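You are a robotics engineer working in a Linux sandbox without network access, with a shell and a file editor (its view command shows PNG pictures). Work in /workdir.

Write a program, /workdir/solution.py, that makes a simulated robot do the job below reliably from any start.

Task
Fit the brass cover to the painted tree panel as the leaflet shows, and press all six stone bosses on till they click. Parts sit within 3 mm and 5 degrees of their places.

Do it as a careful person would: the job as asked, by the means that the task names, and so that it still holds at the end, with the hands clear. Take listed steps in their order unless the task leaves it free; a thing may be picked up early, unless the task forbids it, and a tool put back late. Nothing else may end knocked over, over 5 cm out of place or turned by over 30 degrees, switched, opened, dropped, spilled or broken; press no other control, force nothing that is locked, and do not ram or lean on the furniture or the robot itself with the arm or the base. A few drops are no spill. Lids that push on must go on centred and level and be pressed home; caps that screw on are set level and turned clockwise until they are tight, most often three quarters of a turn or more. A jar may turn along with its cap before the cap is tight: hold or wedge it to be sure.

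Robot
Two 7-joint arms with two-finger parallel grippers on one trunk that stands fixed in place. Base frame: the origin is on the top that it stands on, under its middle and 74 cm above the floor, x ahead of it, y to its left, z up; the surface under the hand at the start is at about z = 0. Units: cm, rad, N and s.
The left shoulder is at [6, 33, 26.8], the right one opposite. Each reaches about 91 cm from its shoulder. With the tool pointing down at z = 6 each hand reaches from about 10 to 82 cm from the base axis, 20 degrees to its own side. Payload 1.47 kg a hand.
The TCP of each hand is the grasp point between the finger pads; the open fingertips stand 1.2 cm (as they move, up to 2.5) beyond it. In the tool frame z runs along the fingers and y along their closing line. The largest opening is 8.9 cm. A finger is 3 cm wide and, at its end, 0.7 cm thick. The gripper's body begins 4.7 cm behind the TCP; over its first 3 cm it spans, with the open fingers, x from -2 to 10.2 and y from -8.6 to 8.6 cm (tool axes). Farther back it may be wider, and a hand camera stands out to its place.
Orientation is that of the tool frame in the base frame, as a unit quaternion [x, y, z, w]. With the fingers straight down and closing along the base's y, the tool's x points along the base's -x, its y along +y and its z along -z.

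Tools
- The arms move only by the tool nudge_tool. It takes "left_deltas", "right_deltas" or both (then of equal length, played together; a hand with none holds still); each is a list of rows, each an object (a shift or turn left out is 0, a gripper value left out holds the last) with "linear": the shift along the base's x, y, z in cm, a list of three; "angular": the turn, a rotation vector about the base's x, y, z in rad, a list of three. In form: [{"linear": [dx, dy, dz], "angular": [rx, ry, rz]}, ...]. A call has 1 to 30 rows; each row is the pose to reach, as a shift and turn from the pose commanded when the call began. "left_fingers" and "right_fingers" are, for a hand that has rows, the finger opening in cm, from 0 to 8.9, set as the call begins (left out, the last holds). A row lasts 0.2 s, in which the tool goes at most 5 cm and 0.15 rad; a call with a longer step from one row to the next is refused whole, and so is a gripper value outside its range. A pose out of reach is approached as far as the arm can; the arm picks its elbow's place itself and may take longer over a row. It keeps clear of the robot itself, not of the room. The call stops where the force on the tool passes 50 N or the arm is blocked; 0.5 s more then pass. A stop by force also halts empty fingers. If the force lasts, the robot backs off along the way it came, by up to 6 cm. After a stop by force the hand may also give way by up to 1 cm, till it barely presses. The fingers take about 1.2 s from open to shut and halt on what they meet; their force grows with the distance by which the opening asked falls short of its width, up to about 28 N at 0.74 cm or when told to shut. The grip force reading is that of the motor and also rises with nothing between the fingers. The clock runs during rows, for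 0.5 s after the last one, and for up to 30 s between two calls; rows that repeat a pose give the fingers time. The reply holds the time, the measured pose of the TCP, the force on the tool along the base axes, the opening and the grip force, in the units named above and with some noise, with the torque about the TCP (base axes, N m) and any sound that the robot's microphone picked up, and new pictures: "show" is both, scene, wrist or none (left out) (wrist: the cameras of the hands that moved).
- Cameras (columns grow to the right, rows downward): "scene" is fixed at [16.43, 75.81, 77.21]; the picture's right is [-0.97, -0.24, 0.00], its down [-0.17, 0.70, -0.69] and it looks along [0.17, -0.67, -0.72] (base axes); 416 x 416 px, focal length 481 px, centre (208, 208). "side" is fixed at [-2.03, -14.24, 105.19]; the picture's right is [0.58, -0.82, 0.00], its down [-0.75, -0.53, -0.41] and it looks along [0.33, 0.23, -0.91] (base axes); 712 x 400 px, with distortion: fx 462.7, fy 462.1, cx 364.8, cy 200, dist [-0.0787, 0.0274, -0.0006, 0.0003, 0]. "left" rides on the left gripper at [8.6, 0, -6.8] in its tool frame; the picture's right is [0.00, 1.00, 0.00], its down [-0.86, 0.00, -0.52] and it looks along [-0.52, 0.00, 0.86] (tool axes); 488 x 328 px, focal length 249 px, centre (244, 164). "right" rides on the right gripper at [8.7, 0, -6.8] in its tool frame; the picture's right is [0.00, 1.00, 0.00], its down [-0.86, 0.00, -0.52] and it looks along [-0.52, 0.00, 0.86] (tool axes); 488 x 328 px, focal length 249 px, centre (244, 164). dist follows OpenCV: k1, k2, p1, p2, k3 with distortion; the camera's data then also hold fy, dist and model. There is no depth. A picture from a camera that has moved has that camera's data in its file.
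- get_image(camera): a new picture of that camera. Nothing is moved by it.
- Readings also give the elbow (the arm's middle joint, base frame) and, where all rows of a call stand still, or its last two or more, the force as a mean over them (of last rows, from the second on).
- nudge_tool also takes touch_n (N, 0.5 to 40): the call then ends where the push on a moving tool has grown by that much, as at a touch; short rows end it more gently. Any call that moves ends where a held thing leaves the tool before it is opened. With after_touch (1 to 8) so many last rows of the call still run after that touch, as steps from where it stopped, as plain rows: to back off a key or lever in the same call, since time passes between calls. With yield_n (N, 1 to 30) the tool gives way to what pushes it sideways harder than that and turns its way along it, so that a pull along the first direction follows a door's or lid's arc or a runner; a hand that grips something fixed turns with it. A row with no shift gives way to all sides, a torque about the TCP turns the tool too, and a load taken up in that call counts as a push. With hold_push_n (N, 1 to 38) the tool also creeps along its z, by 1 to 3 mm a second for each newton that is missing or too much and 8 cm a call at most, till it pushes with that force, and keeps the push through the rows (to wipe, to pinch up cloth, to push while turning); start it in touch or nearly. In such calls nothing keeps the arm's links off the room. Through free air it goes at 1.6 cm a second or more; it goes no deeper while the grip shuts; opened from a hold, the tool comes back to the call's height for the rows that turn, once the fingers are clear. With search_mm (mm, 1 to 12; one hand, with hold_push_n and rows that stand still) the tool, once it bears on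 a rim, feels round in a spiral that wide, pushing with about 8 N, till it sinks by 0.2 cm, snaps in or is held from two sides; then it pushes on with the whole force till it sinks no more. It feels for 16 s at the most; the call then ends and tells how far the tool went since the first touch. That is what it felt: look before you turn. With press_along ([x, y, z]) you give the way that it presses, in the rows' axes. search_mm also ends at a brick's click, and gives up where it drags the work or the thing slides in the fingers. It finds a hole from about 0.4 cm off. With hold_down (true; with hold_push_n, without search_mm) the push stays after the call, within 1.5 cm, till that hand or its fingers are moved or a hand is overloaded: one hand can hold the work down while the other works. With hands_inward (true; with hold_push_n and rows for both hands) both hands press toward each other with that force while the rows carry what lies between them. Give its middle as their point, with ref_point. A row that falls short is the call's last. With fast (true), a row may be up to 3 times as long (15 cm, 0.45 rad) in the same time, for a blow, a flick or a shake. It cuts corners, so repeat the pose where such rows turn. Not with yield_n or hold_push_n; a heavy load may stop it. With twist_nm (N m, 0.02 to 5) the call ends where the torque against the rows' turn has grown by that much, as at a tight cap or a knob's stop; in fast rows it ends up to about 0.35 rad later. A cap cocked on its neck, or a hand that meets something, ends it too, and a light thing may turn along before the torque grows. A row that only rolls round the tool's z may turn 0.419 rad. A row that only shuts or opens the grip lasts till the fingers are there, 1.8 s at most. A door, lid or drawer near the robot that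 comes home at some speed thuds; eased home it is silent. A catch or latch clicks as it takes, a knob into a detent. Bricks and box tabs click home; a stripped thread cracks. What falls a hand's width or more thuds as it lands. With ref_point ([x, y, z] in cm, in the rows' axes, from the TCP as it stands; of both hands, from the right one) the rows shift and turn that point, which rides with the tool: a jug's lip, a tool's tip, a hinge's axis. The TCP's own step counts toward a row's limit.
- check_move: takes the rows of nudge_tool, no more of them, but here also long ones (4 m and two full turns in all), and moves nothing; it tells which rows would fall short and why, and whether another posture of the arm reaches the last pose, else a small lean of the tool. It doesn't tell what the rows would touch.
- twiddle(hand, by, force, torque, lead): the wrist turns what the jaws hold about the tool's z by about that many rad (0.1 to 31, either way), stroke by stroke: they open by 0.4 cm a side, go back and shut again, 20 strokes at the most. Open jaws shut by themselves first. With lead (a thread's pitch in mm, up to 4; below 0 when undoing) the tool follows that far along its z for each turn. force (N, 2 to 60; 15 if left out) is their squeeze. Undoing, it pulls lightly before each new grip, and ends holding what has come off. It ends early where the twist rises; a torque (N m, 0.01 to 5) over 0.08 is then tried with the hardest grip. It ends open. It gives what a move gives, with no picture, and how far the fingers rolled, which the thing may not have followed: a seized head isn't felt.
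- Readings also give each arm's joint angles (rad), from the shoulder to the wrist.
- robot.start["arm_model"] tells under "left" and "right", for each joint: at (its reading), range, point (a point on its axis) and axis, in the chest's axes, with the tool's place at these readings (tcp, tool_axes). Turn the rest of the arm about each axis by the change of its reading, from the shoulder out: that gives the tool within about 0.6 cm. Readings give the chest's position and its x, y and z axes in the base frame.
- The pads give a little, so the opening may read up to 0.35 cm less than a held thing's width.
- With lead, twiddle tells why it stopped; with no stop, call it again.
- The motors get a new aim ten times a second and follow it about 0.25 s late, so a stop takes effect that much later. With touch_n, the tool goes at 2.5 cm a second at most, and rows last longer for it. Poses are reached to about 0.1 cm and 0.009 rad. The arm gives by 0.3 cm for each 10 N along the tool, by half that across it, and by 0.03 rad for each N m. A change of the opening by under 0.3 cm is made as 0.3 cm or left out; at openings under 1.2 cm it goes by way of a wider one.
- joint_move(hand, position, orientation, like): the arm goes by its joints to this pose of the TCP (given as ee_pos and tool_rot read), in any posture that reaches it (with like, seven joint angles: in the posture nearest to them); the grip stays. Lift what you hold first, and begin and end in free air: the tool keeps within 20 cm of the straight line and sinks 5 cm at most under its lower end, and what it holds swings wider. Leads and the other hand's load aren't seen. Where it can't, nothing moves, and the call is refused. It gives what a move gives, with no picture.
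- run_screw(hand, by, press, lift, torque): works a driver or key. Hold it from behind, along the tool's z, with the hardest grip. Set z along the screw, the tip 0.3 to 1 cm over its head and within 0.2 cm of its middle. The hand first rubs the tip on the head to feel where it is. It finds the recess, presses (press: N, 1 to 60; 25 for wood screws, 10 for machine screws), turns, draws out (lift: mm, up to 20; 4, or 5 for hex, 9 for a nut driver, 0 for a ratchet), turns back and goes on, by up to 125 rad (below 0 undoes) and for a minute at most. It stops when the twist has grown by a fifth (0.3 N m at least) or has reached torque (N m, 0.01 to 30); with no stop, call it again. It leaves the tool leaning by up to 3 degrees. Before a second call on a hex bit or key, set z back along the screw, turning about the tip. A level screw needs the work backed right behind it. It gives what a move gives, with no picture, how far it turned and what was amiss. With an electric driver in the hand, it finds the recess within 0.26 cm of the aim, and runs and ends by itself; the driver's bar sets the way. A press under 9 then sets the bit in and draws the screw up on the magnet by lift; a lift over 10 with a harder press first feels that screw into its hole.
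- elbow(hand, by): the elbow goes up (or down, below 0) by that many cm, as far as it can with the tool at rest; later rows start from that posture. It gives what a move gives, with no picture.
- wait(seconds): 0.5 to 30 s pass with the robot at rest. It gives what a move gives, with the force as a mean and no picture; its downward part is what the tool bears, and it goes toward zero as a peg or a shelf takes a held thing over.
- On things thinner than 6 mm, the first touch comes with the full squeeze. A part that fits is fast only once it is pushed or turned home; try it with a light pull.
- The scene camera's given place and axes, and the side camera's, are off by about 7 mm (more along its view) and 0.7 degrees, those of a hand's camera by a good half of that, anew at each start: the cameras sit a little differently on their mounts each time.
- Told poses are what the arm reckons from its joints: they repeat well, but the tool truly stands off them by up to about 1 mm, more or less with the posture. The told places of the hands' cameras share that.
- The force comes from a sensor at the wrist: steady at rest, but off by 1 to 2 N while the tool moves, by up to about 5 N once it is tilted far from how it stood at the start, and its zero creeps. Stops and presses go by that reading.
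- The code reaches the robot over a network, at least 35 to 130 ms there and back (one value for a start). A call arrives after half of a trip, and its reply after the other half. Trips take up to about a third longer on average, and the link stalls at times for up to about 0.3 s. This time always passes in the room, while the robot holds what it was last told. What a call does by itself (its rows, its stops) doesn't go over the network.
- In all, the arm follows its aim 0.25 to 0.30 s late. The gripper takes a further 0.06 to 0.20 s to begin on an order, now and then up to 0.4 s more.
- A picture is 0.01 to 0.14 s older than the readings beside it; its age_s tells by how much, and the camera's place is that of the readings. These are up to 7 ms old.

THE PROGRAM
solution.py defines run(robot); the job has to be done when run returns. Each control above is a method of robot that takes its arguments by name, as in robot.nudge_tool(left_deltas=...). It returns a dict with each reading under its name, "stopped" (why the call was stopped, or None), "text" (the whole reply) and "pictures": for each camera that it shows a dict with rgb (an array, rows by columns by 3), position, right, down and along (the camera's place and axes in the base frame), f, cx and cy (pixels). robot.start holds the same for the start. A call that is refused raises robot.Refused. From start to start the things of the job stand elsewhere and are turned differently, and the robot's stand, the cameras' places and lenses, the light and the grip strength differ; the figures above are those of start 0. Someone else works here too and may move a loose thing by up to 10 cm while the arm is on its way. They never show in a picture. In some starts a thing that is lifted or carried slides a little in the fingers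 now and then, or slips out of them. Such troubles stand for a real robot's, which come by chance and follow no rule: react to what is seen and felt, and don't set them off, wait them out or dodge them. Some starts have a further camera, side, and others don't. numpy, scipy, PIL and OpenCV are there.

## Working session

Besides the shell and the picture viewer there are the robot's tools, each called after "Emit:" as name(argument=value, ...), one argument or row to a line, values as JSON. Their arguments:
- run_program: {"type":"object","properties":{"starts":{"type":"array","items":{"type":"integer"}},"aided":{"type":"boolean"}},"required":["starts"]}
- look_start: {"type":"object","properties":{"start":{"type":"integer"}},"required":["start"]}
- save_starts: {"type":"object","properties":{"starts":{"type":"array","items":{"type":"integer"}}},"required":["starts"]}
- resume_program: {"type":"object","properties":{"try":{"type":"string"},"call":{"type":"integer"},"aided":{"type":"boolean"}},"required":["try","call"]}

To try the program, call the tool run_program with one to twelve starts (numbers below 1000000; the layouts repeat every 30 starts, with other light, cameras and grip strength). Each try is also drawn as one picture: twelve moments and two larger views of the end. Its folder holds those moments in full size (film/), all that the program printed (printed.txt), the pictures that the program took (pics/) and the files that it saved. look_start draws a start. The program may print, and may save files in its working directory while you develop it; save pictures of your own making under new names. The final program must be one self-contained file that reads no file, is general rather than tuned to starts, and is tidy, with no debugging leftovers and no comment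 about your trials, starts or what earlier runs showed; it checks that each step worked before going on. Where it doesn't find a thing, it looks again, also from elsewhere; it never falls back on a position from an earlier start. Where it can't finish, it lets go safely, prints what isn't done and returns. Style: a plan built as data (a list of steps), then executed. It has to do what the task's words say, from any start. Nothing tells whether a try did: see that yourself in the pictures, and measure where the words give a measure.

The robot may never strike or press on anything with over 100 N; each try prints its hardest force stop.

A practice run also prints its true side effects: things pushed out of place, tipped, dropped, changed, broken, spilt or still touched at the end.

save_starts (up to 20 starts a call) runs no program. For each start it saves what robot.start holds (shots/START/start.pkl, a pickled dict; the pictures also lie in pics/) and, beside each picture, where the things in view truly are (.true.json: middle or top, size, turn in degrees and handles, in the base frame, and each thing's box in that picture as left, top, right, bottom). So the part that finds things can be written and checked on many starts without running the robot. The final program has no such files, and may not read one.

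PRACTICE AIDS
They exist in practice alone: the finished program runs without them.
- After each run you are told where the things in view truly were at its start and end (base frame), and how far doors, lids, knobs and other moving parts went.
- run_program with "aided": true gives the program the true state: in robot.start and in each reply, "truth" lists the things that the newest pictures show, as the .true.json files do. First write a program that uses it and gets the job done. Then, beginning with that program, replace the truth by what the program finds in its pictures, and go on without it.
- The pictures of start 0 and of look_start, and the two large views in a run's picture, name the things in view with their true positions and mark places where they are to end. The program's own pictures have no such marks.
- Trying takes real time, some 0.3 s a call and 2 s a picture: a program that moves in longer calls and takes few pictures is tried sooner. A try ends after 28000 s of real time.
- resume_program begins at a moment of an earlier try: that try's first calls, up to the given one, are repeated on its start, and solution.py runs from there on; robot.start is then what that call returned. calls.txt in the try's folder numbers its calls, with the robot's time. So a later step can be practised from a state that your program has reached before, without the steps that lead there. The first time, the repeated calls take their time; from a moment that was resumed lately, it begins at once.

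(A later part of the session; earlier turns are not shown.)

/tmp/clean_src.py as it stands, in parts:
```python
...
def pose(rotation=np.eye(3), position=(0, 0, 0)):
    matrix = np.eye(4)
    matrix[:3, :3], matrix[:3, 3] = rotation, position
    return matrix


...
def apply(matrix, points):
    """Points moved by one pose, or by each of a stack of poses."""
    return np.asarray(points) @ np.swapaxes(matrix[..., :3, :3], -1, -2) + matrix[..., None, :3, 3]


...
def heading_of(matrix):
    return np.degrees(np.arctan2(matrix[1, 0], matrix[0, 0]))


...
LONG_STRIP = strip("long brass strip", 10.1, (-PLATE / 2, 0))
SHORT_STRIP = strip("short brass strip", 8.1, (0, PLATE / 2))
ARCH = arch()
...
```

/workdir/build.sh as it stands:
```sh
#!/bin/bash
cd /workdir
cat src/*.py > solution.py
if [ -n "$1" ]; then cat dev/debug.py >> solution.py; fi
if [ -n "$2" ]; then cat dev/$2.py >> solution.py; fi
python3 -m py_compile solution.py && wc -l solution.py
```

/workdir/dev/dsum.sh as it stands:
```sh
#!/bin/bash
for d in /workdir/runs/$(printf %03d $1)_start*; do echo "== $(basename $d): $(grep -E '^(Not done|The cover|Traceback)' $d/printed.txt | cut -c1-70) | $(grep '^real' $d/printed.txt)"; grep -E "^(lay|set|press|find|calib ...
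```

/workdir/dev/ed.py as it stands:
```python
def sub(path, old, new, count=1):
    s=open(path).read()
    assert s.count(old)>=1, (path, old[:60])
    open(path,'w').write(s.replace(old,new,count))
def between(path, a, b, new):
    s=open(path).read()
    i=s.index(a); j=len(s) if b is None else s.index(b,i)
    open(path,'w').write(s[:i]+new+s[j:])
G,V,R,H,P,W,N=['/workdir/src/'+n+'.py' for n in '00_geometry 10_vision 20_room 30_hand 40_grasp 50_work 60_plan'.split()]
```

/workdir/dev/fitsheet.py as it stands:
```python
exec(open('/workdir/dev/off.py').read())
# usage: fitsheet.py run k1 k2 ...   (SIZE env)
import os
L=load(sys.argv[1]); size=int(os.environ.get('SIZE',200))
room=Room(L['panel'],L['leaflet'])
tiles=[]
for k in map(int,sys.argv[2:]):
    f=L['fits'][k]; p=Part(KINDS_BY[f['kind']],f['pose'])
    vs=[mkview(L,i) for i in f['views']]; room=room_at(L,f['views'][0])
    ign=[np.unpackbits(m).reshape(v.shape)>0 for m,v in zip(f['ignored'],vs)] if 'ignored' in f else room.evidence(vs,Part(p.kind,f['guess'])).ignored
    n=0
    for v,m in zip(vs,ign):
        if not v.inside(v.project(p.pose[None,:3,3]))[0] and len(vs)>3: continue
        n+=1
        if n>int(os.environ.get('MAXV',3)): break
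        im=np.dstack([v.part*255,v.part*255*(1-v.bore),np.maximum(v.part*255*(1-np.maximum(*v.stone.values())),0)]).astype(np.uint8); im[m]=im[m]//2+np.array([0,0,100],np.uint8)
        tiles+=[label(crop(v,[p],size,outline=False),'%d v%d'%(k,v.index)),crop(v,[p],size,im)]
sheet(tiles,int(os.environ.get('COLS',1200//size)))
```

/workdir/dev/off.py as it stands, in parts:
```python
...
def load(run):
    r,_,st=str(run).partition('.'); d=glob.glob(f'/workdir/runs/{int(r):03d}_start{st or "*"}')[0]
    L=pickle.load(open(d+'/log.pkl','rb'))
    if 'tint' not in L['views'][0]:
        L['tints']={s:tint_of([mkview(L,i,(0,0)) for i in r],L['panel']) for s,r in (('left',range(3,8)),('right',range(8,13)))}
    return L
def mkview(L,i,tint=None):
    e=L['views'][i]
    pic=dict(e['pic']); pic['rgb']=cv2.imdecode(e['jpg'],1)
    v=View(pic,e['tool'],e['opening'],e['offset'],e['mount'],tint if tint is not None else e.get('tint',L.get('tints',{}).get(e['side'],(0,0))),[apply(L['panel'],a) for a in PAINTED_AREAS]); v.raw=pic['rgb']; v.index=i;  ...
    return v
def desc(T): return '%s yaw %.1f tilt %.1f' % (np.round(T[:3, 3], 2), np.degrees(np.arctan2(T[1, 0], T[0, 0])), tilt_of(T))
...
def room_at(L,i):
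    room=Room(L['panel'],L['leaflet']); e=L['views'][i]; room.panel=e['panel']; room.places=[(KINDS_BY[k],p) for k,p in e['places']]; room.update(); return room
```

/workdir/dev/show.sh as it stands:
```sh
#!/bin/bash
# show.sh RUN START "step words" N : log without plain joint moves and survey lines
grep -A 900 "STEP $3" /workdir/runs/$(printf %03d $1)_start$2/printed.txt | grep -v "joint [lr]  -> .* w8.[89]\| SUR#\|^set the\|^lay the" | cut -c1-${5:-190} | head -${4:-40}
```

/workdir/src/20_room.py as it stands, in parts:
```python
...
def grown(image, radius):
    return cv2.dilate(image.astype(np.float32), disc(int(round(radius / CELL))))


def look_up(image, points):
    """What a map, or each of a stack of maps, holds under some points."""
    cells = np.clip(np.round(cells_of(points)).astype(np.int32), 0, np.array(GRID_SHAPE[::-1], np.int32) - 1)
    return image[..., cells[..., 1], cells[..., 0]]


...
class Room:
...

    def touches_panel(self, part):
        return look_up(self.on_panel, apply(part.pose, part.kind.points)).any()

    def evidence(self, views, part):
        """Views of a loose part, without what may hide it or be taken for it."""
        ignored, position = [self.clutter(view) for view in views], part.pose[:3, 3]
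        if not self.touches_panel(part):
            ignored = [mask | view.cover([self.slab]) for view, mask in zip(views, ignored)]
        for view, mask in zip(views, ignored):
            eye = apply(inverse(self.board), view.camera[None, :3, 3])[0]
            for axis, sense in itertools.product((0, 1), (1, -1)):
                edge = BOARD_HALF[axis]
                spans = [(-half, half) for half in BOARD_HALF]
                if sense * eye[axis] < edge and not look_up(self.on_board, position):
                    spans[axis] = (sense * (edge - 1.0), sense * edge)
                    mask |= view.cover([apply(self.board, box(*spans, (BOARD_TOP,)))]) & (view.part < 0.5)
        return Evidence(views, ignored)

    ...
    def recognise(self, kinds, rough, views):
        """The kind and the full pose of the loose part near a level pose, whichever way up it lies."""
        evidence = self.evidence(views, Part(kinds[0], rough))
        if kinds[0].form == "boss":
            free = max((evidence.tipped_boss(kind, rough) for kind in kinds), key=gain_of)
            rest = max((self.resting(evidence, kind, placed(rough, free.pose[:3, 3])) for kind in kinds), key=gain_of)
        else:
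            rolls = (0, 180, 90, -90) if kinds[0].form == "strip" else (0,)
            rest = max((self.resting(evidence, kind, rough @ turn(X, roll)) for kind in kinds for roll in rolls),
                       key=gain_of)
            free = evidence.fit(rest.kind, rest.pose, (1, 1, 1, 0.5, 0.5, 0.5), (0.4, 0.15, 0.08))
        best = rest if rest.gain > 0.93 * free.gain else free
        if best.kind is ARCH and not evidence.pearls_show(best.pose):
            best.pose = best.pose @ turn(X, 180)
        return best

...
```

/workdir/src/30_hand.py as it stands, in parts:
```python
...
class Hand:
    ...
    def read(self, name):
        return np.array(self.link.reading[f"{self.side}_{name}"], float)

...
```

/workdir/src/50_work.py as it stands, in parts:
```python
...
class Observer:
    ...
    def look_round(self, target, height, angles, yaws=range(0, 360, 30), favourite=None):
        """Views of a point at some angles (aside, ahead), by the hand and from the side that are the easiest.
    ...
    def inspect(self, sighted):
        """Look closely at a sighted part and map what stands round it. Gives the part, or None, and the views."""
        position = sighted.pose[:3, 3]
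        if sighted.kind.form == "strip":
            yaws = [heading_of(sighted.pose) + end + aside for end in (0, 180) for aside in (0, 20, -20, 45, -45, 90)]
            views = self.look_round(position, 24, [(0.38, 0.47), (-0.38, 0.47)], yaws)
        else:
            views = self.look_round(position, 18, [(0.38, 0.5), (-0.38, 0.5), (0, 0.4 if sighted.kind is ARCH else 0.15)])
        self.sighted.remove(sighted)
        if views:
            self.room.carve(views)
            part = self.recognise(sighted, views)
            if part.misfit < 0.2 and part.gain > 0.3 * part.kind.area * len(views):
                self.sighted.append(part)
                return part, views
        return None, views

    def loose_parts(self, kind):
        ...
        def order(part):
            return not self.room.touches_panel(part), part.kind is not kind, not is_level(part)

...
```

Emit:
run_program(
  starts=[1,3,6,8,17,18],
  aided=true,
)

```text
start 1: the program ran to its end; ended at 1256 s after 734 calls; force stops 0; side effects: none; picture: runs/020_start1/film.png
truly, at the start (base frame, cm): long brass strip middle [32.9, 12.0, 1.8], turned 0.0 degrees; long brass strip middle [47.6, 34.6, 1.2], turned -78.0 degrees; short brass strip middle [41.9, -29.5, 1.8], turned -90.0 degrees; short brass strip middle [35.9, -29.5, 1.8], turned -90.0 degrees; brass arch middle [17.6, -20.5, 1.8], turned 142.0 degrees; red stone boss middle [20.6, 6.7, 2.2], turned -68.0 degrees; red stone boss middle [22.4, 31.5, 2.2], turned -44.0 degrees; red stone boss middle [14.5, 16.1, 1.4], turned 14.0 degrees; red stone boss middle [28.7, 33.3, 2.2], turned 17.0 degrees; green stone boss middle [40.4, 21.1, 2.2], turned 165.0 degrees; green stone boss middle [12.8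, 5.7, 0.9], turned 43.0 degrees; brass cover leaflet middle [56.9, -5.0, 13.3], turned -90.0 degrees; painted tree panel middle [30.9, -5.0, 3.5], turned -90.0 degrees; brass cover work board middle [30.9, -5.0, 1.0], turned -90.0 degrees
truly, at the end (base frame, cm): long brass strip middle [31.0, -11.8, 4.2], turned 180.0 degrees; long brass strip middle [33.7, 5.4, 2.2], turned 180.0 degrees; short brass strip middle [41.9, -29.5, 1.8], turned -90.0 degrees; short brass strip middle [35.9, -29.5, 1.8], turned -90.0 degrees; brass arch middle [17.6, -20.5, 1.8], turned 142.0 degrees; red stone boss middle [20.6, 6.7, 2.2], turned -68.0 degrees; red stone boss middle [22.4, 31.5, 2.2], turned -44.0 degrees; red stone boss middle [14.5, 16.1, 1.4], turned 14.0 degrees; red stone boss middle [28.7, 33.3, 2.2], turned 17.0 degrees; green stone boss middle [40.4, 21.1, 2.2], turned 165.0 degrees; green stone boss middle [12.8, 5.7, 0.9], turned 43.0 degrees

start 3: the program ran to its end; ended at 1160 s after 664 calls; force stops 0; side effects: none; picture: runs/020_start3/film.png
truly, at the start (base frame, cm): long brass strip middle [37.9, 7.0, 1.8], turned 0.0 degrees; long brass strip middle [37.9, 13.5, 1.8], turned 0.0 degrees; short brass strip middle [52.0, -36.5, 1.6], turned 160.0 degrees; short brass strip middle [34.8, -32.7, 1.8], turned 112.0 degrees; brass arch middle [23.9, -25.9, 1.8], turned 164.0 degrees; red stone boss middle [25.0, 23.4, 2.2], turned -99.0 degrees; red stone boss middle [42.5, 18.8, 2.2], turned 7.0 degrees; red stone boss middle [39.2, 27.3, 2.2], turned 33.0 degrees; red stone boss middle [45.0, 23.4, 2.2], turned 64.0 degrees; green stone boss middle [31.4, 1.3, 2.2], turned -138.0 degrees; green stone boss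 middle [49.6, 27.2, 2.2], turned 11.0 degrees; painted tree panel middle [35.9, -10.0, 3.5], turned -90.0 degrees; brass cover work board middle [35.9, -10.0, 1.0], turned -90.0 degrees; brass cover leaflet middle [61.9, -10.0, 13.3], turned -90.0 degrees
truly, at the end (base frame, cm): long brass strip middle [35.9, -16.9, 4.2], turned 0.0 degrees; long brass strip middle [35.8, 1.2, 1.8], turned -173.0 degrees; short brass strip middle [52.0, -36.5, 1.6], turned 160.0 degrees; short brass strip middle [34.8, -32.7, 1.8], turned 112.0 degrees; brass arch middle [23.9, -25.9, 1.8], turned 164.0 degrees; red stone boss middle [25.0, 23.4, 2.2], turned -99.0 degrees; red stone boss middle [42.5, 18.8, 2.2], turned 7.0 degrees; red stone boss middle [39.2, 27.3, 2.2], turned 33.0 degrees; red stone boss middle [45.0, 23.4, 2.2], turned 64.0 degrees; green stone boss middle [31.0, 8.2, 2.2], turned 130.0 degrees; green stone boss middle [49.6, 27.2, 2.2], turned 11.0 degrees

start 6: the program ran to its end; ended at 1028 s after 602 calls; force stops 0; side effects: none; picture: runs/020_start6/film.png
truly, at the start (base frame, cm): long brass strip middle [25.0, 30.2, 1.8], turned 83.0 degrees; long brass strip middle [35.6, 29.6, 1.8], turned -87.0 degrees; short brass strip middle [22.7, -36.6, 1.8], turned -166.0 degrees; short brass strip middle [44.1, -30.0, 1.8], turned 94.0 degrees; brass arch middle [31.9, -27.9, 1.8], turned 4.0 degrees; red stone boss middle [45.7, 29.8, 2.2], turned -153.0 degrees; red stone boss middle [49.4, -5.4, 2.2], turned 176.0 degrees; red stone boss middle [30.1, 19.9, 2.2], turned 165.0 degrees; red stone boss middle [22.1, -4.0, 2.2], turned -30.0 degrees; green stone boss middle [45.0, 25.0, 2.2], turned 82.0 degrees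; green stone boss middle [32.6, 5.3, 2.2], turned 111.0 degrees; painted tree panel middle [35.9, -10.0, 3.5], turned -90.0 degrees; brass cover work board middle [35.9, -10.0, 1.0], turned -90.0 degrees; brass cover leaflet middle [61.9, -10.0, 13.3], turned -90.0 degrees
truly, at the end (base frame, cm): long brass strip middle [35.9, -3.1, 4.2], turned 0.0 degrees; long brass strip middle [35.9, -16.9, 4.2], turned 0.0 degrees; short brass strip middle [44.8, -9.9, 4.2], turned -90.0 degrees; short brass strip middle [27.4, -9.2, 5.5], turned 91.0 degrees; brass arch middle [31.9, -27.9, 1.8], turned 4.0 degrees; red stone boss middle [45.7, 29.8, 2.2], turned -153.0 degrees; red stone boss middle [50.0, -5.3, 2.2], turned 177.0 degrees; red stone boss middle [30.1, 19.9, 2.2], turned 165.0 degrees; red stone boss middle [22.1, -4.0, 2.2], turned -30.0 degrees; green stone boss middle [45.0, 25.0, 2.2], turned 82.0 degrees; green stone boss middle [32.6, 5.3, 2.2], turned 111.0 degrees

start 8: the program ran to its end; ended at 1077 s after 648 calls; force stops 0; side effects: none; picture: runs/020_start8/film.png
truly, at the start (base frame, cm): long brass strip middle [37.9, 17.0, 1.8], turned 0.0 degrees; long brass strip middle [28.7, 23.2, 1.8], turned 5.0 degrees; short brass strip middle [48.1, -30.4, 1.8], turned 85.0 degrees; short brass strip middle [37.9, -18.7, 1.8], turned 111.0 degrees; brass arch middle [37.6, -33.7, 1.8], turned 156.0 degrees; red stone boss middle [48.9, 33.1, 2.2], turned -113.0 degrees; red stone boss middle [38.7, 29.3, 2.2], turned -54.0 degrees; red stone boss middle [50.5, 43.0, 1.0], turned -45.0 degrees; red stone boss middle [30.9, 38.8, 2.2], turned -172.0 degrees; green stone boss middle [42.0, 33.7, 2.2],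 turned -15.0 degrees; green stone boss middle [49.3, 27.2, 2.2], turned -10.0 degrees; brass cover leaflet middle [62.1, 0.0, 13.3], turned -90.0 degrees; painted tree panel middle [35.9, 0.0, 3.5], turned -90.0 degrees; brass cover work board middle [35.9, 0.0, 1.0], turned -90.0 degrees
truly, at the end (base frame, cm): long brass strip middle [36.0, -6.8, 4.2], turned 180.0 degrees; long brass strip middle [35.5, 12.1, 1.8], turned 175.0 degrees; short brass strip middle [48.1, -30.4, 1.8], turned 85.0 degrees; short brass strip middle [37.9, -18.7, 1.8], turned 111.0 degrees; brass arch middle [37.6, -33.7, 1.8], turned 156.0 degrees; red stone boss middle [48.9, 33.1, 2.2], turned -113.0 degrees; red stone boss middle [38.7, 29.3, 2.2], turned -54.0 degrees; red stone boss middle [50.5, 43.0, 1.0], turned -45.0 degrees; red stone boss middle [30.9, 38.8, 2.2], turned -172.0 degrees; green stone boss middle [42.0, 33.7, 2.2], turned -15.0 degrees; green stone boss middle [49.3, 27.2, 2.2], turned -10.0 degrees

start 17: the program ran to its end; ended at 1397 s after 826 calls; force stops 0; side effects: none; picture: runs/020_start17/film.png
truly, at the start (base frame, cm): long brass strip middle [18.1, 16.8, 0.6], turned -97.0 degrees; long brass strip middle [37.9, 28.5, 1.8], turned 0.0 degrees; short brass strip middle [26.6, -6.0, 1.8], turned 3.0 degrees; short brass strip middle [37.4, -20.2, 1.8], turned -76.0 degrees; brass arch middle [22.7, -15.1, 1.8], turned -117.0 degrees; red stone boss middle [47.6, 33.7, 2.2], turned 114.0 degrees; red stone boss middle [43.6, 20.0, 2.2], turned 51.0 degrees; red stone boss middle [35.3, 46.3, 1.4], turned 159.0 degrees; red stone boss middle [29.7, 43.9, 2.2], turned 29.0 degrees; green stone boss middle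 [28.9, 22.9, 2.2], turned -180.0 degrees; green stone boss middle [23.4, 36.4, 2.2], turned 55.0 degrees; brass cover leaflet middle [61.9, 5.0, 13.3], turned -90.0 degrees; painted tree panel middle [35.9, 5.0, 3.5], turned -90.0 degrees; brass cover work board middle [35.9, 5.0, 1.0], turned -90.0 degrees
truly, at the end (base frame, cm): long brass strip middle [35.7, 11.9, 4.2], turned 180.0 degrees; long brass strip middle [35.7, -1.9, 4.2], turned -180.0 degrees; short brass strip middle [44.6, 5.0, 4.2], turned 90.0 degrees; short brass strip middle [50.2, -1.4, 1.8], turned -92.0 degrees; brass arch middle [22.7, -15.1, 1.8], turned -117.0 degrees; red stone boss middle [47.6, 33.7, 2.2], turned 114.0 degrees; red stone boss middle [43.6, 20.0, 2.2], turned 52.0 degrees; red stone boss middle [35.2, 46.3, 1.4], turned 160.0 degrees; red stone boss middle [29.7, 43.9, 2.2], turned 29.0 degrees; green stone boss middle [28.9, 22.9, 2.2], turned -180.0 degrees; green stone boss middle [23.4, 36.4, 2.2], turned 55.0 degrees

start 18: the program ran to its end; ended at 1130 s after 670 calls; force stops 0; side effects: none; picture: runs/020_start18/film.png
truly, at the start (base frame, cm): long brass strip middle [32.9, 12.0, 1.8], turned 0.0 degrees; long brass strip middle [32.9, 18.5, 1.8], turned 0.0 degrees; short brass strip middle [41.9, -29.5, 1.8], turned -90.0 degrees; short brass strip middle [35.4, -31.9, 1.8], turned -75.0 degrees; brass arch middle [21.9, -33.8, 1.8], turned -116.0 degrees; red stone boss middle [25.9, 31.6, 2.2], turned -32.0 degrees; red stone boss middle [47.1, 26.8, 1.0], turned 85.0 degrees; red stone boss middle [16.8, 11.7, 2.2], turned 130.0 degrees; red stone boss middle [19.9, 18.0, 2.2], turned -4.0 degrees; green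 stone boss middle [45.6, 22.2, 2.2], turned 17.0 degrees; green stone boss middle [35.0, 29.1, 2.2], turned 79.0 degrees; brass cover leaflet middle [56.9, -5.0, 13.3], turned -90.0 degrees; painted tree panel middle [30.9, -5.0, 3.5], turned -90.0 degrees; brass cover work board middle [30.9, -5.0, 1.0], turned -90.0 degrees
truly, at the end (base frame, cm): long brass strip middle [34.6, -4.0, 4.2], turned 154.0 degrees; long brass strip middle [30.9, -11.9, 4.2], turned 180.0 degrees; short brass strip middle [41.9, -29.5, 1.8], turned -90.0 degrees; short brass strip middle [35.4, -31.9, 1.8], turned -75.0 degrees; brass arch middle [21.9, -33.8, 1.8], turned -116.0 degrees; red stone boss middle [25.9, 31.6, 2.2], turned -32.0 degrees; red stone boss middle [47.1, 26.8, 1.0], turned 85.0 degrees; red stone boss middle [16.8, 11.7, 2.2], turned 130.0 degrees; red stone boss middle [19.9, 18.0, 2.2], turned -4.0 degrees; green stone boss middle [45.6, 22.2, 2.2], turned 17.0 degrees; green stone boss middle [35.0, 29.1, 2.2], turned 79.0 degrees
```

```bash
cd /workdir; dev/dsum.sh 20
```

```text
== 020_start1: Not done: lay the left long strip; drop for lay the top short strip; l | real 1595 s, cpu 329 s
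D long strip from [-1.4 -0.2] to ([0.3, -0.1, 4.2], -179.0, 0)
     ! the long strip slipped out of the fingers
D long strip from [ 0.9 10. ] to ([2.8, 10.4, 2.2], 180.0, 18)
      3      ! no long strip lies where it can be grasped
== 020_start17: Not done: drop for lay the bottom short strip; lay the bottom short st | real 1737 s, cpu 295 s
D long strip from [-2.1 -5.9] to ([-0.4, -5.2, 4.8], 176.0, 90)
D long strip from [-3.2  7.3] to ([-8.2, 5.3, 4.2], 22.0, 0)
D short strip from [ 9.4 -6.1] to ([14.5, -6.4, 1.8], -92.0, 180)
     ! the fingers did not close on the short strip
      3      ! no short strip lies where it can be grasped
== 020_start18: Not done: drop for lay the left long strip; lay the left long strip; d | real 1443 s, cpu 303 s
D long strip from [ 0.8 -2.6] to ([3.7, 0.9, 4.2], 154.0, 180)
      3      ! no long strip lies where it can be grasped
== 020_start3: Not done: lay the left long strip; drop for lay the top short strip; l | real 1498 s, cpu 329 s
D long strip from [ 4.3 -1.8] to ([6.1, -1.4, 4.2], -173.0, 0)
D long strip from [-1.7  8. ] to ([-0.2, 11.2, 1.8], -173.0, 180)
      3      ! no long strip lies where it can be grasped
== 020_start6: Not done: lay the bottom short strip; drop for set the top left red st | real 1364 s, cpu 234 s
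D long strip from [ 1.2 -3. ] to ([3.4, -2.0, 4.8], 170.0, 90)
D long strip from [-4.9  9.3] to ([-1.3, 10.9, 2.2], -6.0, 2)
D short strip from [ 9.5 -0.9] to ([12.0, -0.6, 2.4], 93.0, 90)
D short strip from [-8.7  0.7] to ([-8.5, 0.7, 5.5], 91.0, 36)
      3      ! the short strip is no longer where it was
== 020_start8: Not done: lay the left long strip; drop for lay the top short strip; l | real 1345 s, cpu 290 s
D long strip from [-3.6 -0.9] to ([-1.8, -1.3, 4.2], 170.0, 0)
D long strip from [-2.8  8.3] to ([-0.4, 12.1, 1.8], 175.0, 180)
      3      ! no long strip lies where it can be grasped
```

```bash
cd /workdir && dev/show.sh 20 6 "lay the bottom short" 200 175 | grep -v "^   \." | head -16; grep -h "REC#" runs/020_start{1,3,8,17,18}/printed.txt | awk '$NF>5' | cut -c1-150 | awk '{k=$2 $NF $(NF-2)} !s[k]++' | head -20
```

```text
STEP lay the bottom short strip t771
 REC#92 short brass strip v164 [26.87 -8.58  4.2 ] yaw 90.5 tilt 0.0 misfit 0.023 gain 0.64 TRUE [ 0.53 -0.62  1.3 ] short b yaw 91.0 tilt 36
PICK left short brass strip tool [26.87 -8.58  6.43] yaw -89.5 tilt 180.0 held [0.   0.   2.23] yaw 180.0 tilt 180.0 open 4.2 cost 0.4
 FIT#93 short brass strip [166] [27.45 -7.77  4.2 ] yaw 90.7 tilt 0.0 moved [ 0.8  -0.59  0.  ] [0.  0.  0.1] misfit 0.061 gain 0.73
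SETBACK the short brass strip is no longer where it was
 REC#102 short brass strip v184 [26.87 -8.58  4.2 ] yaw 90.6 tilt 0.0 misfit 0.020 gain 0.64 TRUE [ 0.53 -0.62  1.3 ] short b yaw 91.0 tilt 36
PICK left short brass strip tool [ 26.89 -10.38   6.43] yaw -89.4 tilt 180.0 held [-1.8   0.    2.23] yaw -180.0 tilt 180.0 open 4.2 cost 0.3
 FIT#103 short brass strip [186] [27.48 -7.66  4.2 ] yaw 90.7 tilt 0.0 moved [ 0.92 -0.62  0.  ] [0.  0.  0.1] misfit 0.065 gain 0.68
SETBACK the short brass strip is no longer where it was
 REC#112 short brass strip v204 [26.87 -8.59  4.2 ] yaw 90.6 tilt 0.0 misfit 0.023 gain 0.63 TRUE [ 0.53 -0.61  1.3 ] short b yaw 91.0 tilt 36
PICK left short brass strip tool [26.87 -8.59  6.43] yaw -89.4 tilt 180.0 held [0.   0.   2.23] yaw -180.0 tilt 180.0 open 4.2 cost 1.1
 FIT#113 short brass strip [206] [27.46 -7.78  4.2 ] yaw 90.6 tilt 0.0 moved [ 0.81 -0.61  0.  ] [0. 0. 0.] misfit 0.061 gain 0.73
SETBACK the short brass strip is no longer where it was
Not done: lay the bottom short strip; drop for set the top left red stone boss; set the top left red stone boss; press the top left red stone boss; drop for set the top right 
real 1364 s, cpu 234 s
                                                                                                                                                                               
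 REC#43 long brass strip v78 [47.54 34.51  1.2 ] yaw 101.8 tilt 90.0 misfit 0.027 gain 0.91 TRUE [ 0.06  0.09 -0.  ] long br yaw -78.0 tilt 90
 REC#59 long brass strip v105 [33.66  5.35  1.8 ] yaw 0.2 tilt 0.0 misfit 0.036 gain 1.00 TRUE [0.04 0.05 0.4 ] long br yaw 180.0 tilt 18
 REC#42 long brass strip v82 [35.79  1.22  1.8 ] yaw 6.6 tilt 180.0 misfit 0.008 gain 1.18 TRUE [ 0.01 -0.02  0.  ] long br yaw -173.0 tilt 180
 REC#44 short brass strip v86 [ 52.13 -36.49   1.58] yaw 159.6 tilt 9.8 misfit 0.009 gain 1.17 TRUE [-0.13 -0.01  0.02] short b yaw 160.0 tilt 10
 REC#42 long brass strip v82 [35.49 12.05  1.8 ] yaw 175.2 tilt 180.0 misfit 0.006 gain 1.27 TRUE [0.01 0.05 0.  ] long br yaw 175.0 tilt 180
 REC#25 long brass strip v54 [35.34 -0.28  4.8 ] yaw 176.1 tilt 90.0 misfit 0.076 gain 0.42 TRUE [ 0.16  0.08 -0.  ] long br yaw 176.0 tilt 90
 REC#79 short brass strip v147 [50.19 -1.49  1.8 ] yaw 88.5 tilt 180.0 misfit 0.002 gain 0.90 TRUE [0.01 0.09 0.  ] short b yaw -92.0 tilt 180
 REC#26 long brass strip v53 [34.77 -4.07  4.2 ] yaw 154.3 tilt 180.0 misfit 0.050 gain 0.99 TRUE [-0.17 -0.03  0.  ] long br yaw 154.0 tilt 180
```

```bash
cd /workdir && SIZE=300 COLS=4 python3 dev/fitsheet.py 20.6 92 93 && cp v.png v2.png && SIZE=300 COLS=4 python3 dev/fitsheet.py 20.1 59 && python3 -c "
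import cv2,numpy as np
a,b=cv2.imread('v2.png'),cv2.imread('v.png'); cv2.imwrite('v.png',np.vstack([a,b]))"
```

```text
(no output)
```

View /workdir/v.png

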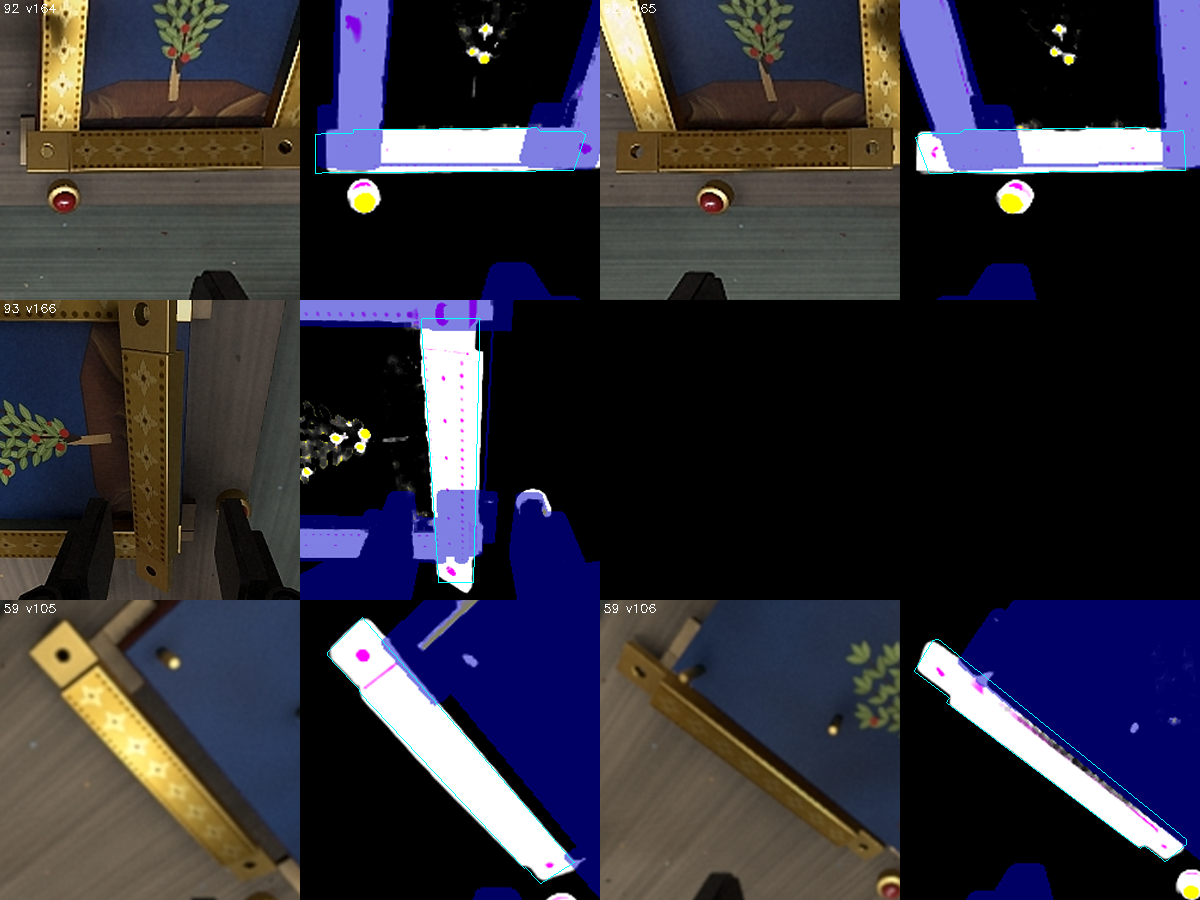

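```bash
cd /workdir
python3 - <<'E'
exec(open('dev/ed.py').read())
sub(R,'''    def touches_panel(self, part):
        return look_up(self.on_panel, apply(part.pose, part.kind.points)).any()
''','''    def is_at_panel(self, part, margin=0.0):
        return look_up(grown(self.on_panel, margin), apply(part.pose, part.kind.points)).any()
''')
sub(R,"self.touches_panel(part)","self.is_at_panel(part)")
sub(W,"self.room.touches_panel(part)","self.room.is_at_panel(part)")
sub(R,'''        best = rest if rest.gain > 0.93 * free.gain else free
''','''        trust = 0.985 if rest.kind.form != "boss" and self.is_at_panel(rest, 1.5) else 0.93
        best = rest if rest.gain > trust * free.gain else free
''')
between(W,"        position = sighted.pose[:3, 3]\n        if sighted.kind.form","        self.sighted.remove(sighted)",'''        position, heading = sighted.pose[:3, 3], heading_of(sighted.pose)
        if sighted.kind.form == "strip":
            views = []
            for turns in [(0, 20, -20, 45, -45), (90, 70, 110)][:1 + self.room.is_at_panel(sighted, 1.5)]:
                yaws = [heading + end + aside for end in (0, 180) for aside in turns]
                views += self.look_round(position, 24, [(0.38, 0.47), (-0.38, 0.47)], yaws)
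        else:
            views = self.look_round(position, 18, [(0.38, 0.5), (-0.38, 0.5), (0, 0.4 if sighted.kind is ARCH else 0.15)])
''')
E
cat > /tmp/t4.py <<'E'
exec(open('/workdir/dev/off.py').read())
for run,k,idx in (('20.6',92,(164,165)),('20.6',92,(164,165,166)),('20.1',59,(105,106))):
    L=load(run); room=room_at(L,idx[0])
    vs=[mkview(L,i) for i in idx]
    p=room.recognise([LONG_STRIP,SHORT_STRIP] if run=='20.1' else [SHORT_STRIP],L['fits'][k]['guess'],vs); print(p.kind.name,desc(p.pose),p.misfit,p.gain, p.pose[2,:3])
E
python3 /tmp/t4.py; grep "SUR#" runs/020_start6/printed.txt | grep short | tail -2
```

```text
short brass strip [26.87 -8.58  4.2 ] yaw 90.5 tilt 0.0 0.022585234478363928 49.40419535045676 [0. 0. 1.]
short brass strip [27.41 -9.15  5.46] yaw 90.8 tilt 37.9 0.012074003639333107 69.59325572567303 [0.   0.61 0.79]
long brass strip [33.66  5.35  1.8 ] yaw 0.2 tilt 0.0 0.0357561172323615 97.43823129292369 [0. 0. 1.]
 SUR#94 short brass strip v167 [27.5  -9.33  5.58] yaw 89.2 tilt 21.5 misfit 0.037 gain 0.48
 SUR#104 short brass strip v187 [27.52 -9.36  5.58] yaw 89.5 tilt 21.5 misfit 0.039 gain 0.49
```

```bash
cd /workdir && cat build.sh && wc -l src/*.py && cat src/00_geometry.py
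```

```text
#!/bin/bash
cd /workdir
cat src/*.py > solution.py
if [ -n "$1" ]; then cat dev/debug.py >> solution.py; fi
if [ -n "$2" ]; then cat dev/$2.py >> solution.py; fi
python3 -m py_compile solution.py && wc -l solution.py
  241 src/00_geometry.py
  340 src/10_vision.py
  328 src/20_room.py
  232 src/30_hand.py
  169 src/40_grasp.py
  349 src/50_work.py
   48 src/60_plan.py
 1707 total
"""Fit the brass cover to the painted tree panel and press the six stone bosses on.

Each hand calibrates its camera on the panel's edges. Parts are found by laying their
outlines over the hand cameras' pictures. A part that lies tipped or awkwardly is first
set down flat on the board. Lengths are in cm, forces in N, poses are 4 x 4 matrices.
"""
import contextlib
import functools
import itertools
from dataclasses import dataclass
from typing import Callable

import cv2
import numpy as np
from scipy.ndimage import map_coordinates
from scipy.optimize import least_squares, linprog
from scipy.spatial.transform import Rotation


# ---------------------------------------------------------------- poses and shapes

X, Y, Z = np.eye(3)


def pose(rotation=np.eye(3), position=(0, 0, 0)):
    matrix = np.eye(4)
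    matrix[:3, :3], matrix[:3, 3] = rotation, position
    return matrix


def shift(x=0.0, y=0.0, z=0.0):
    return pose(position=(x, y, z))


def turn(axis, degrees):
    return pose(Rotation.from_rotvec(unit(axis) * np.radians(degrees)).as_matrix())


def twist(vector):
    """The small motion given by three shifts and a rotation vector."""
    return pose(Rotation.from_rotvec(vector[3:]).as_matrix(), vector[:3])


def placed(matrix, position):
    return pose(matrix[:3, :3], position)


def inverse(matrix):
    return np.linalg.inv(matrix)


def apply(matrix, points):
    """Points moved by one pose, or by each of a stack of poses."""
    return np.asarray(points) @ np.swapaxes(matrix[..., :3, :3], -1, -2) + matrix[..., None, :3, 3]


def unit(vector):
    return np.asarray(vector, float) / np.linalg.norm(vector)


def wrap(angle):
    return (angle + np.pi) % (2 * np.pi) - np.pi


def angle_between(a, b):
    return np.degrees(np.arccos(np.clip(unit(a) @ unit(b), -1, 1)))


def tilt_of(matrix):
    return angle_between(matrix[:3, 2], Z)


def distance(a, b):
    return np.linalg.norm(a[:3, 3] - b[:3, 3])


def rotation_between(a, b):
    """The rotation vector, in base axes, that turns pose a into pose b."""
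    return Rotation.from_matrix(b[:3, :3] @ a[:3, :3].T).as_rotvec()


def righted(matrix):
    """The pose turned upright about its own origin, by the shortest way."""
    axis = np.cross(matrix[:3, 2], Z)
    axis = axis if np.linalg.norm(axis) > 1e-6 else matrix[:3, 1]
    return placed(turn(axis, tilt_of(matrix)) @ matrix, matrix[:3, 3])


def heading_of(matrix):
    return np.degrees(np.arctan2(matrix[1, 0], matrix[0, 0]))


def levelled(matrix):
    """The level pose with the same origin and heading."""
    return placed(turn(Z, heading_of(matrix)), matrix[:3, 3])


def first(option):
    return option[0]


def ramp(values, low, high):
    return np.clip((values - low) / (high - low), 0, 1)


def box(xs, ys, zs):
    return np.array(list(itertools.product(xs, ys, zs)), float)


def ring(radius, z, x=0.0, y=0.0, count=24):
    angles = np.linspace(0, 2 * np.pi, count, endpoint=False)
    return np.column_stack([x + radius * np.cos(angles), y + radius * np.sin(angles), np.full(count, z)])


def drum(radius, zs, x=0.0, y=0.0):
    return np.vstack([ring(radius, z, x, y) for z in zs])


def lattice(xs, ys, zs, pitch):
    """Points that fill a box."""
    return box(*(np.linspace(a, b, int(np.ceil(abs(b - a) / pitch)) + 1) for a, b in (xs, ys, zs)))


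# ---------------------------------------------------------------- the kit

BOARD_TOP, BLUE_TOP, PANEL_TOP, PIN_TOP = 1.2, 3.5, 3.6, 5.7
BOARD_HALF, PANEL_HALF = (15.0, 40.0), (10.1, 8.1)
CORNER_PINS = [(8.9, 6.9), (8.9, -6.9), (-8.9, 6.9), (-8.9, -6.9)]
ARCH_PINS = [(1.8, 3.6), (1.8, -3.6)]
PAINTED_AREAS = [box(xs, (-half, half), (PANEL_TOP,)) for xs, half in (((-8, -4.5), 5.7), ((-4.5, 3.5), 2.8))]
PLATE = 1.2
COLLAR = 1.3
LEAFLET_HALF_WIDTH, LEAFLET_DEPTH, LEAFLET_HEIGHT = 21.0, 19.3, 26.5


@dataclass(eq=False)
class Kind:
    """A kind of part: convex brass pieces about its origin, with z up as it is fitted."""
    name: str
    form: str
    pieces: list
    half_length: float
    area: float
    stone: np.ndarray = None
    colour: str = None

    def __post_init__(self):
        self.solids = self.pieces + ([] if self.stone is None else [self.stone])
        self.vertices = self.points = np.vstack(self.solids)
        if self.form == "strip":
            self.points = np.vstack([lattice(*zip(piece.min(0), piece.max(0)), 0.6) for piece in self.pieces])
        self.underside = -self.vertices[:, 2].min()
        self.balance_point = 1.9 * X * (self.form == "arch")


def strip(name, half, laps):
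    across = (-1.2, 1.2)
    body = box((2.4 - half, half - 2.4), across, (-PLATE / 2, PLATE / 2))
    return Kind(name, "strip", [body, box((-half, half), across, laps)], half, 4.8 * half)


def arch():
    faces = (-PLATE / 2, PLATE / 2)
    angles = np.radians(np.linspace(-76, 76, 10))
    band = [np.array([(r * np.cos(a), r * np.sin(a), z) for a in ends for r in (2.87, 4.38) for z in faces])
            for ends in zip(angles, angles[1:])]
    return Kind("brass arch", "arch", band + [drum(1.1, faces, y=y) for _, y in ARCH_PINS], 4.7, 21)


def boss(colour, radius):
    collar = np.vstack([drum(radius, (-COLLAR / 2, COLLAR / 2 - 0.12)), ring(radius - 0.12, COLLAR / 2)])
    dome = np.vstack([ring(0.7 * radius * np.cos(a), COLLAR / 2 + 0.6 * np.sin(a))
                      for a in np.radians([0, 25, 50, 75])])
    return Kind(colour + " stone boss", "boss", [collar], radius, np.pi * radius ** 2, dome, colour)


LONG_STRIP = strip("long brass strip", 10.1, (-PLATE / 2, 0))
SHORT_STRIP = strip("short brass strip", 8.1, (0, PLATE / 2))
ARCH = arch()
RED_BOSS, GREEN_BOSS = boss("red", 1.15), boss("green", 0.95)
KINDS = [LONG_STRIP, SHORT_STRIP, ARCH, RED_BOSS, GREEN_BOSS]
PEARL_ANGLES = np.radians(np.linspace(-67, 67, 9))
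PEARLS = [drum(0.3, (PLATE / 2, PLATE / 2 + 0.2), 3.6 * np.cos(a), 3.6 * np.sin(a)) for a in PEARL_ANGLES]
BORE = ring(0.31, -COLLAR / 2)


@dataclass(eq=False)
class Part:
    """A part at a pose. misfit is the share of it that pictures contradict, gain the area they bear out."""
    kind: Kind
    pose: np.ndarray
    misfit: float = 0.0
    gain: float = 0.0

    def solids(self):
        return [apply(self.pose, solid) for solid in self.kind.solids]


def solids_of(parts):
    return [solid for part in parts for solid in part.solids()]


# ---------------------------------------------------------------- the gripper

DOWN = pose(np.diag([-1.0, 1.0, -1.0]))
WIDE_OPEN = 8.9
LET_GO = 0.8
CAMERA_PLACE = (8.65, 0, -6.8)


def fingertip(opening):
    """How far the fingertips stand beyond the TCP."""
    return np.interp(opening, [0, 1.5, 2.2, 3, 4, 6, 8.9], [2.45, 2.55, 2.54, 2.49, 2.42, 2.12, 1.22])


def finger_shape(opening):
    """The extents of one fingertip and its finger, and the corners of its knuckle's outer edge."""
    tip, half = fingertip(opening), opening / 2
    bend = [np.interp(opening, [0, 2.4, 4.2, 8.9], values) for values in ([5.2, 6.4, 7.1, 8.7], [-4, -4.4, -4.7, -6.7])]
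    extents = [((-1.5, 1.5), (half, half + 0.7), (tip - 1.1, tip)),
               ((-1.5, 1.5), (half, half + 1.3), (tip - 4.3, tip - 1.1))]
    return extents, np.array([(0, half + 1.6, tip - 4), (0, *bend), (0, 5.2, -10)])


def finger_solids(opening):
    """Both fingers with their knuckles, generously drawn, in the tool frame."""
    (tip, finger), edge = finger_shape(opening)
    outline = np.vstack([edge[:2] + 0.4 * Z, (0, opening / 2, edge[0, 2]), (0, 0.5, -4.7), edge[1] - 2 * Z])
    solids = [box(*tip), box(*finger), np.vstack([outline + 1.8 * X, outline - 1.8 * X])]
    return solids + [solid * (1, -1, 1) for solid in solids]


@functools.lru_cache
def gripper_points(opening):
    """Points on the fingers, the gripper's body and the camera, in the tool frame."""
    (tip, finger), edge = finger_shape(opening)
    knuckle = np.linspace(edge[:-1], edge[1:], 6).reshape(-1, 3)
    side = np.vstack([lattice(*tip, 0.55), lattice(*finger, 1.1), knuckle + 0.8 * X, knuckle - 0.8 * X])
    body = [lattice((-2.6, 3.7), (-5.2, 5.2), (-9, -4.6), 2.2), lattice((3.7, 11), (-3, 3), (-10, -4.7), 2.7),
            lattice((-5.8, -2.6), (-1.8, 1.8), (-12.2, -8), 2.2)]
    return np.vstack([side, side * (1, -1, 1)] + body + [ring(4.8, z, count=12) for z in (-12, -16, -20)])
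```

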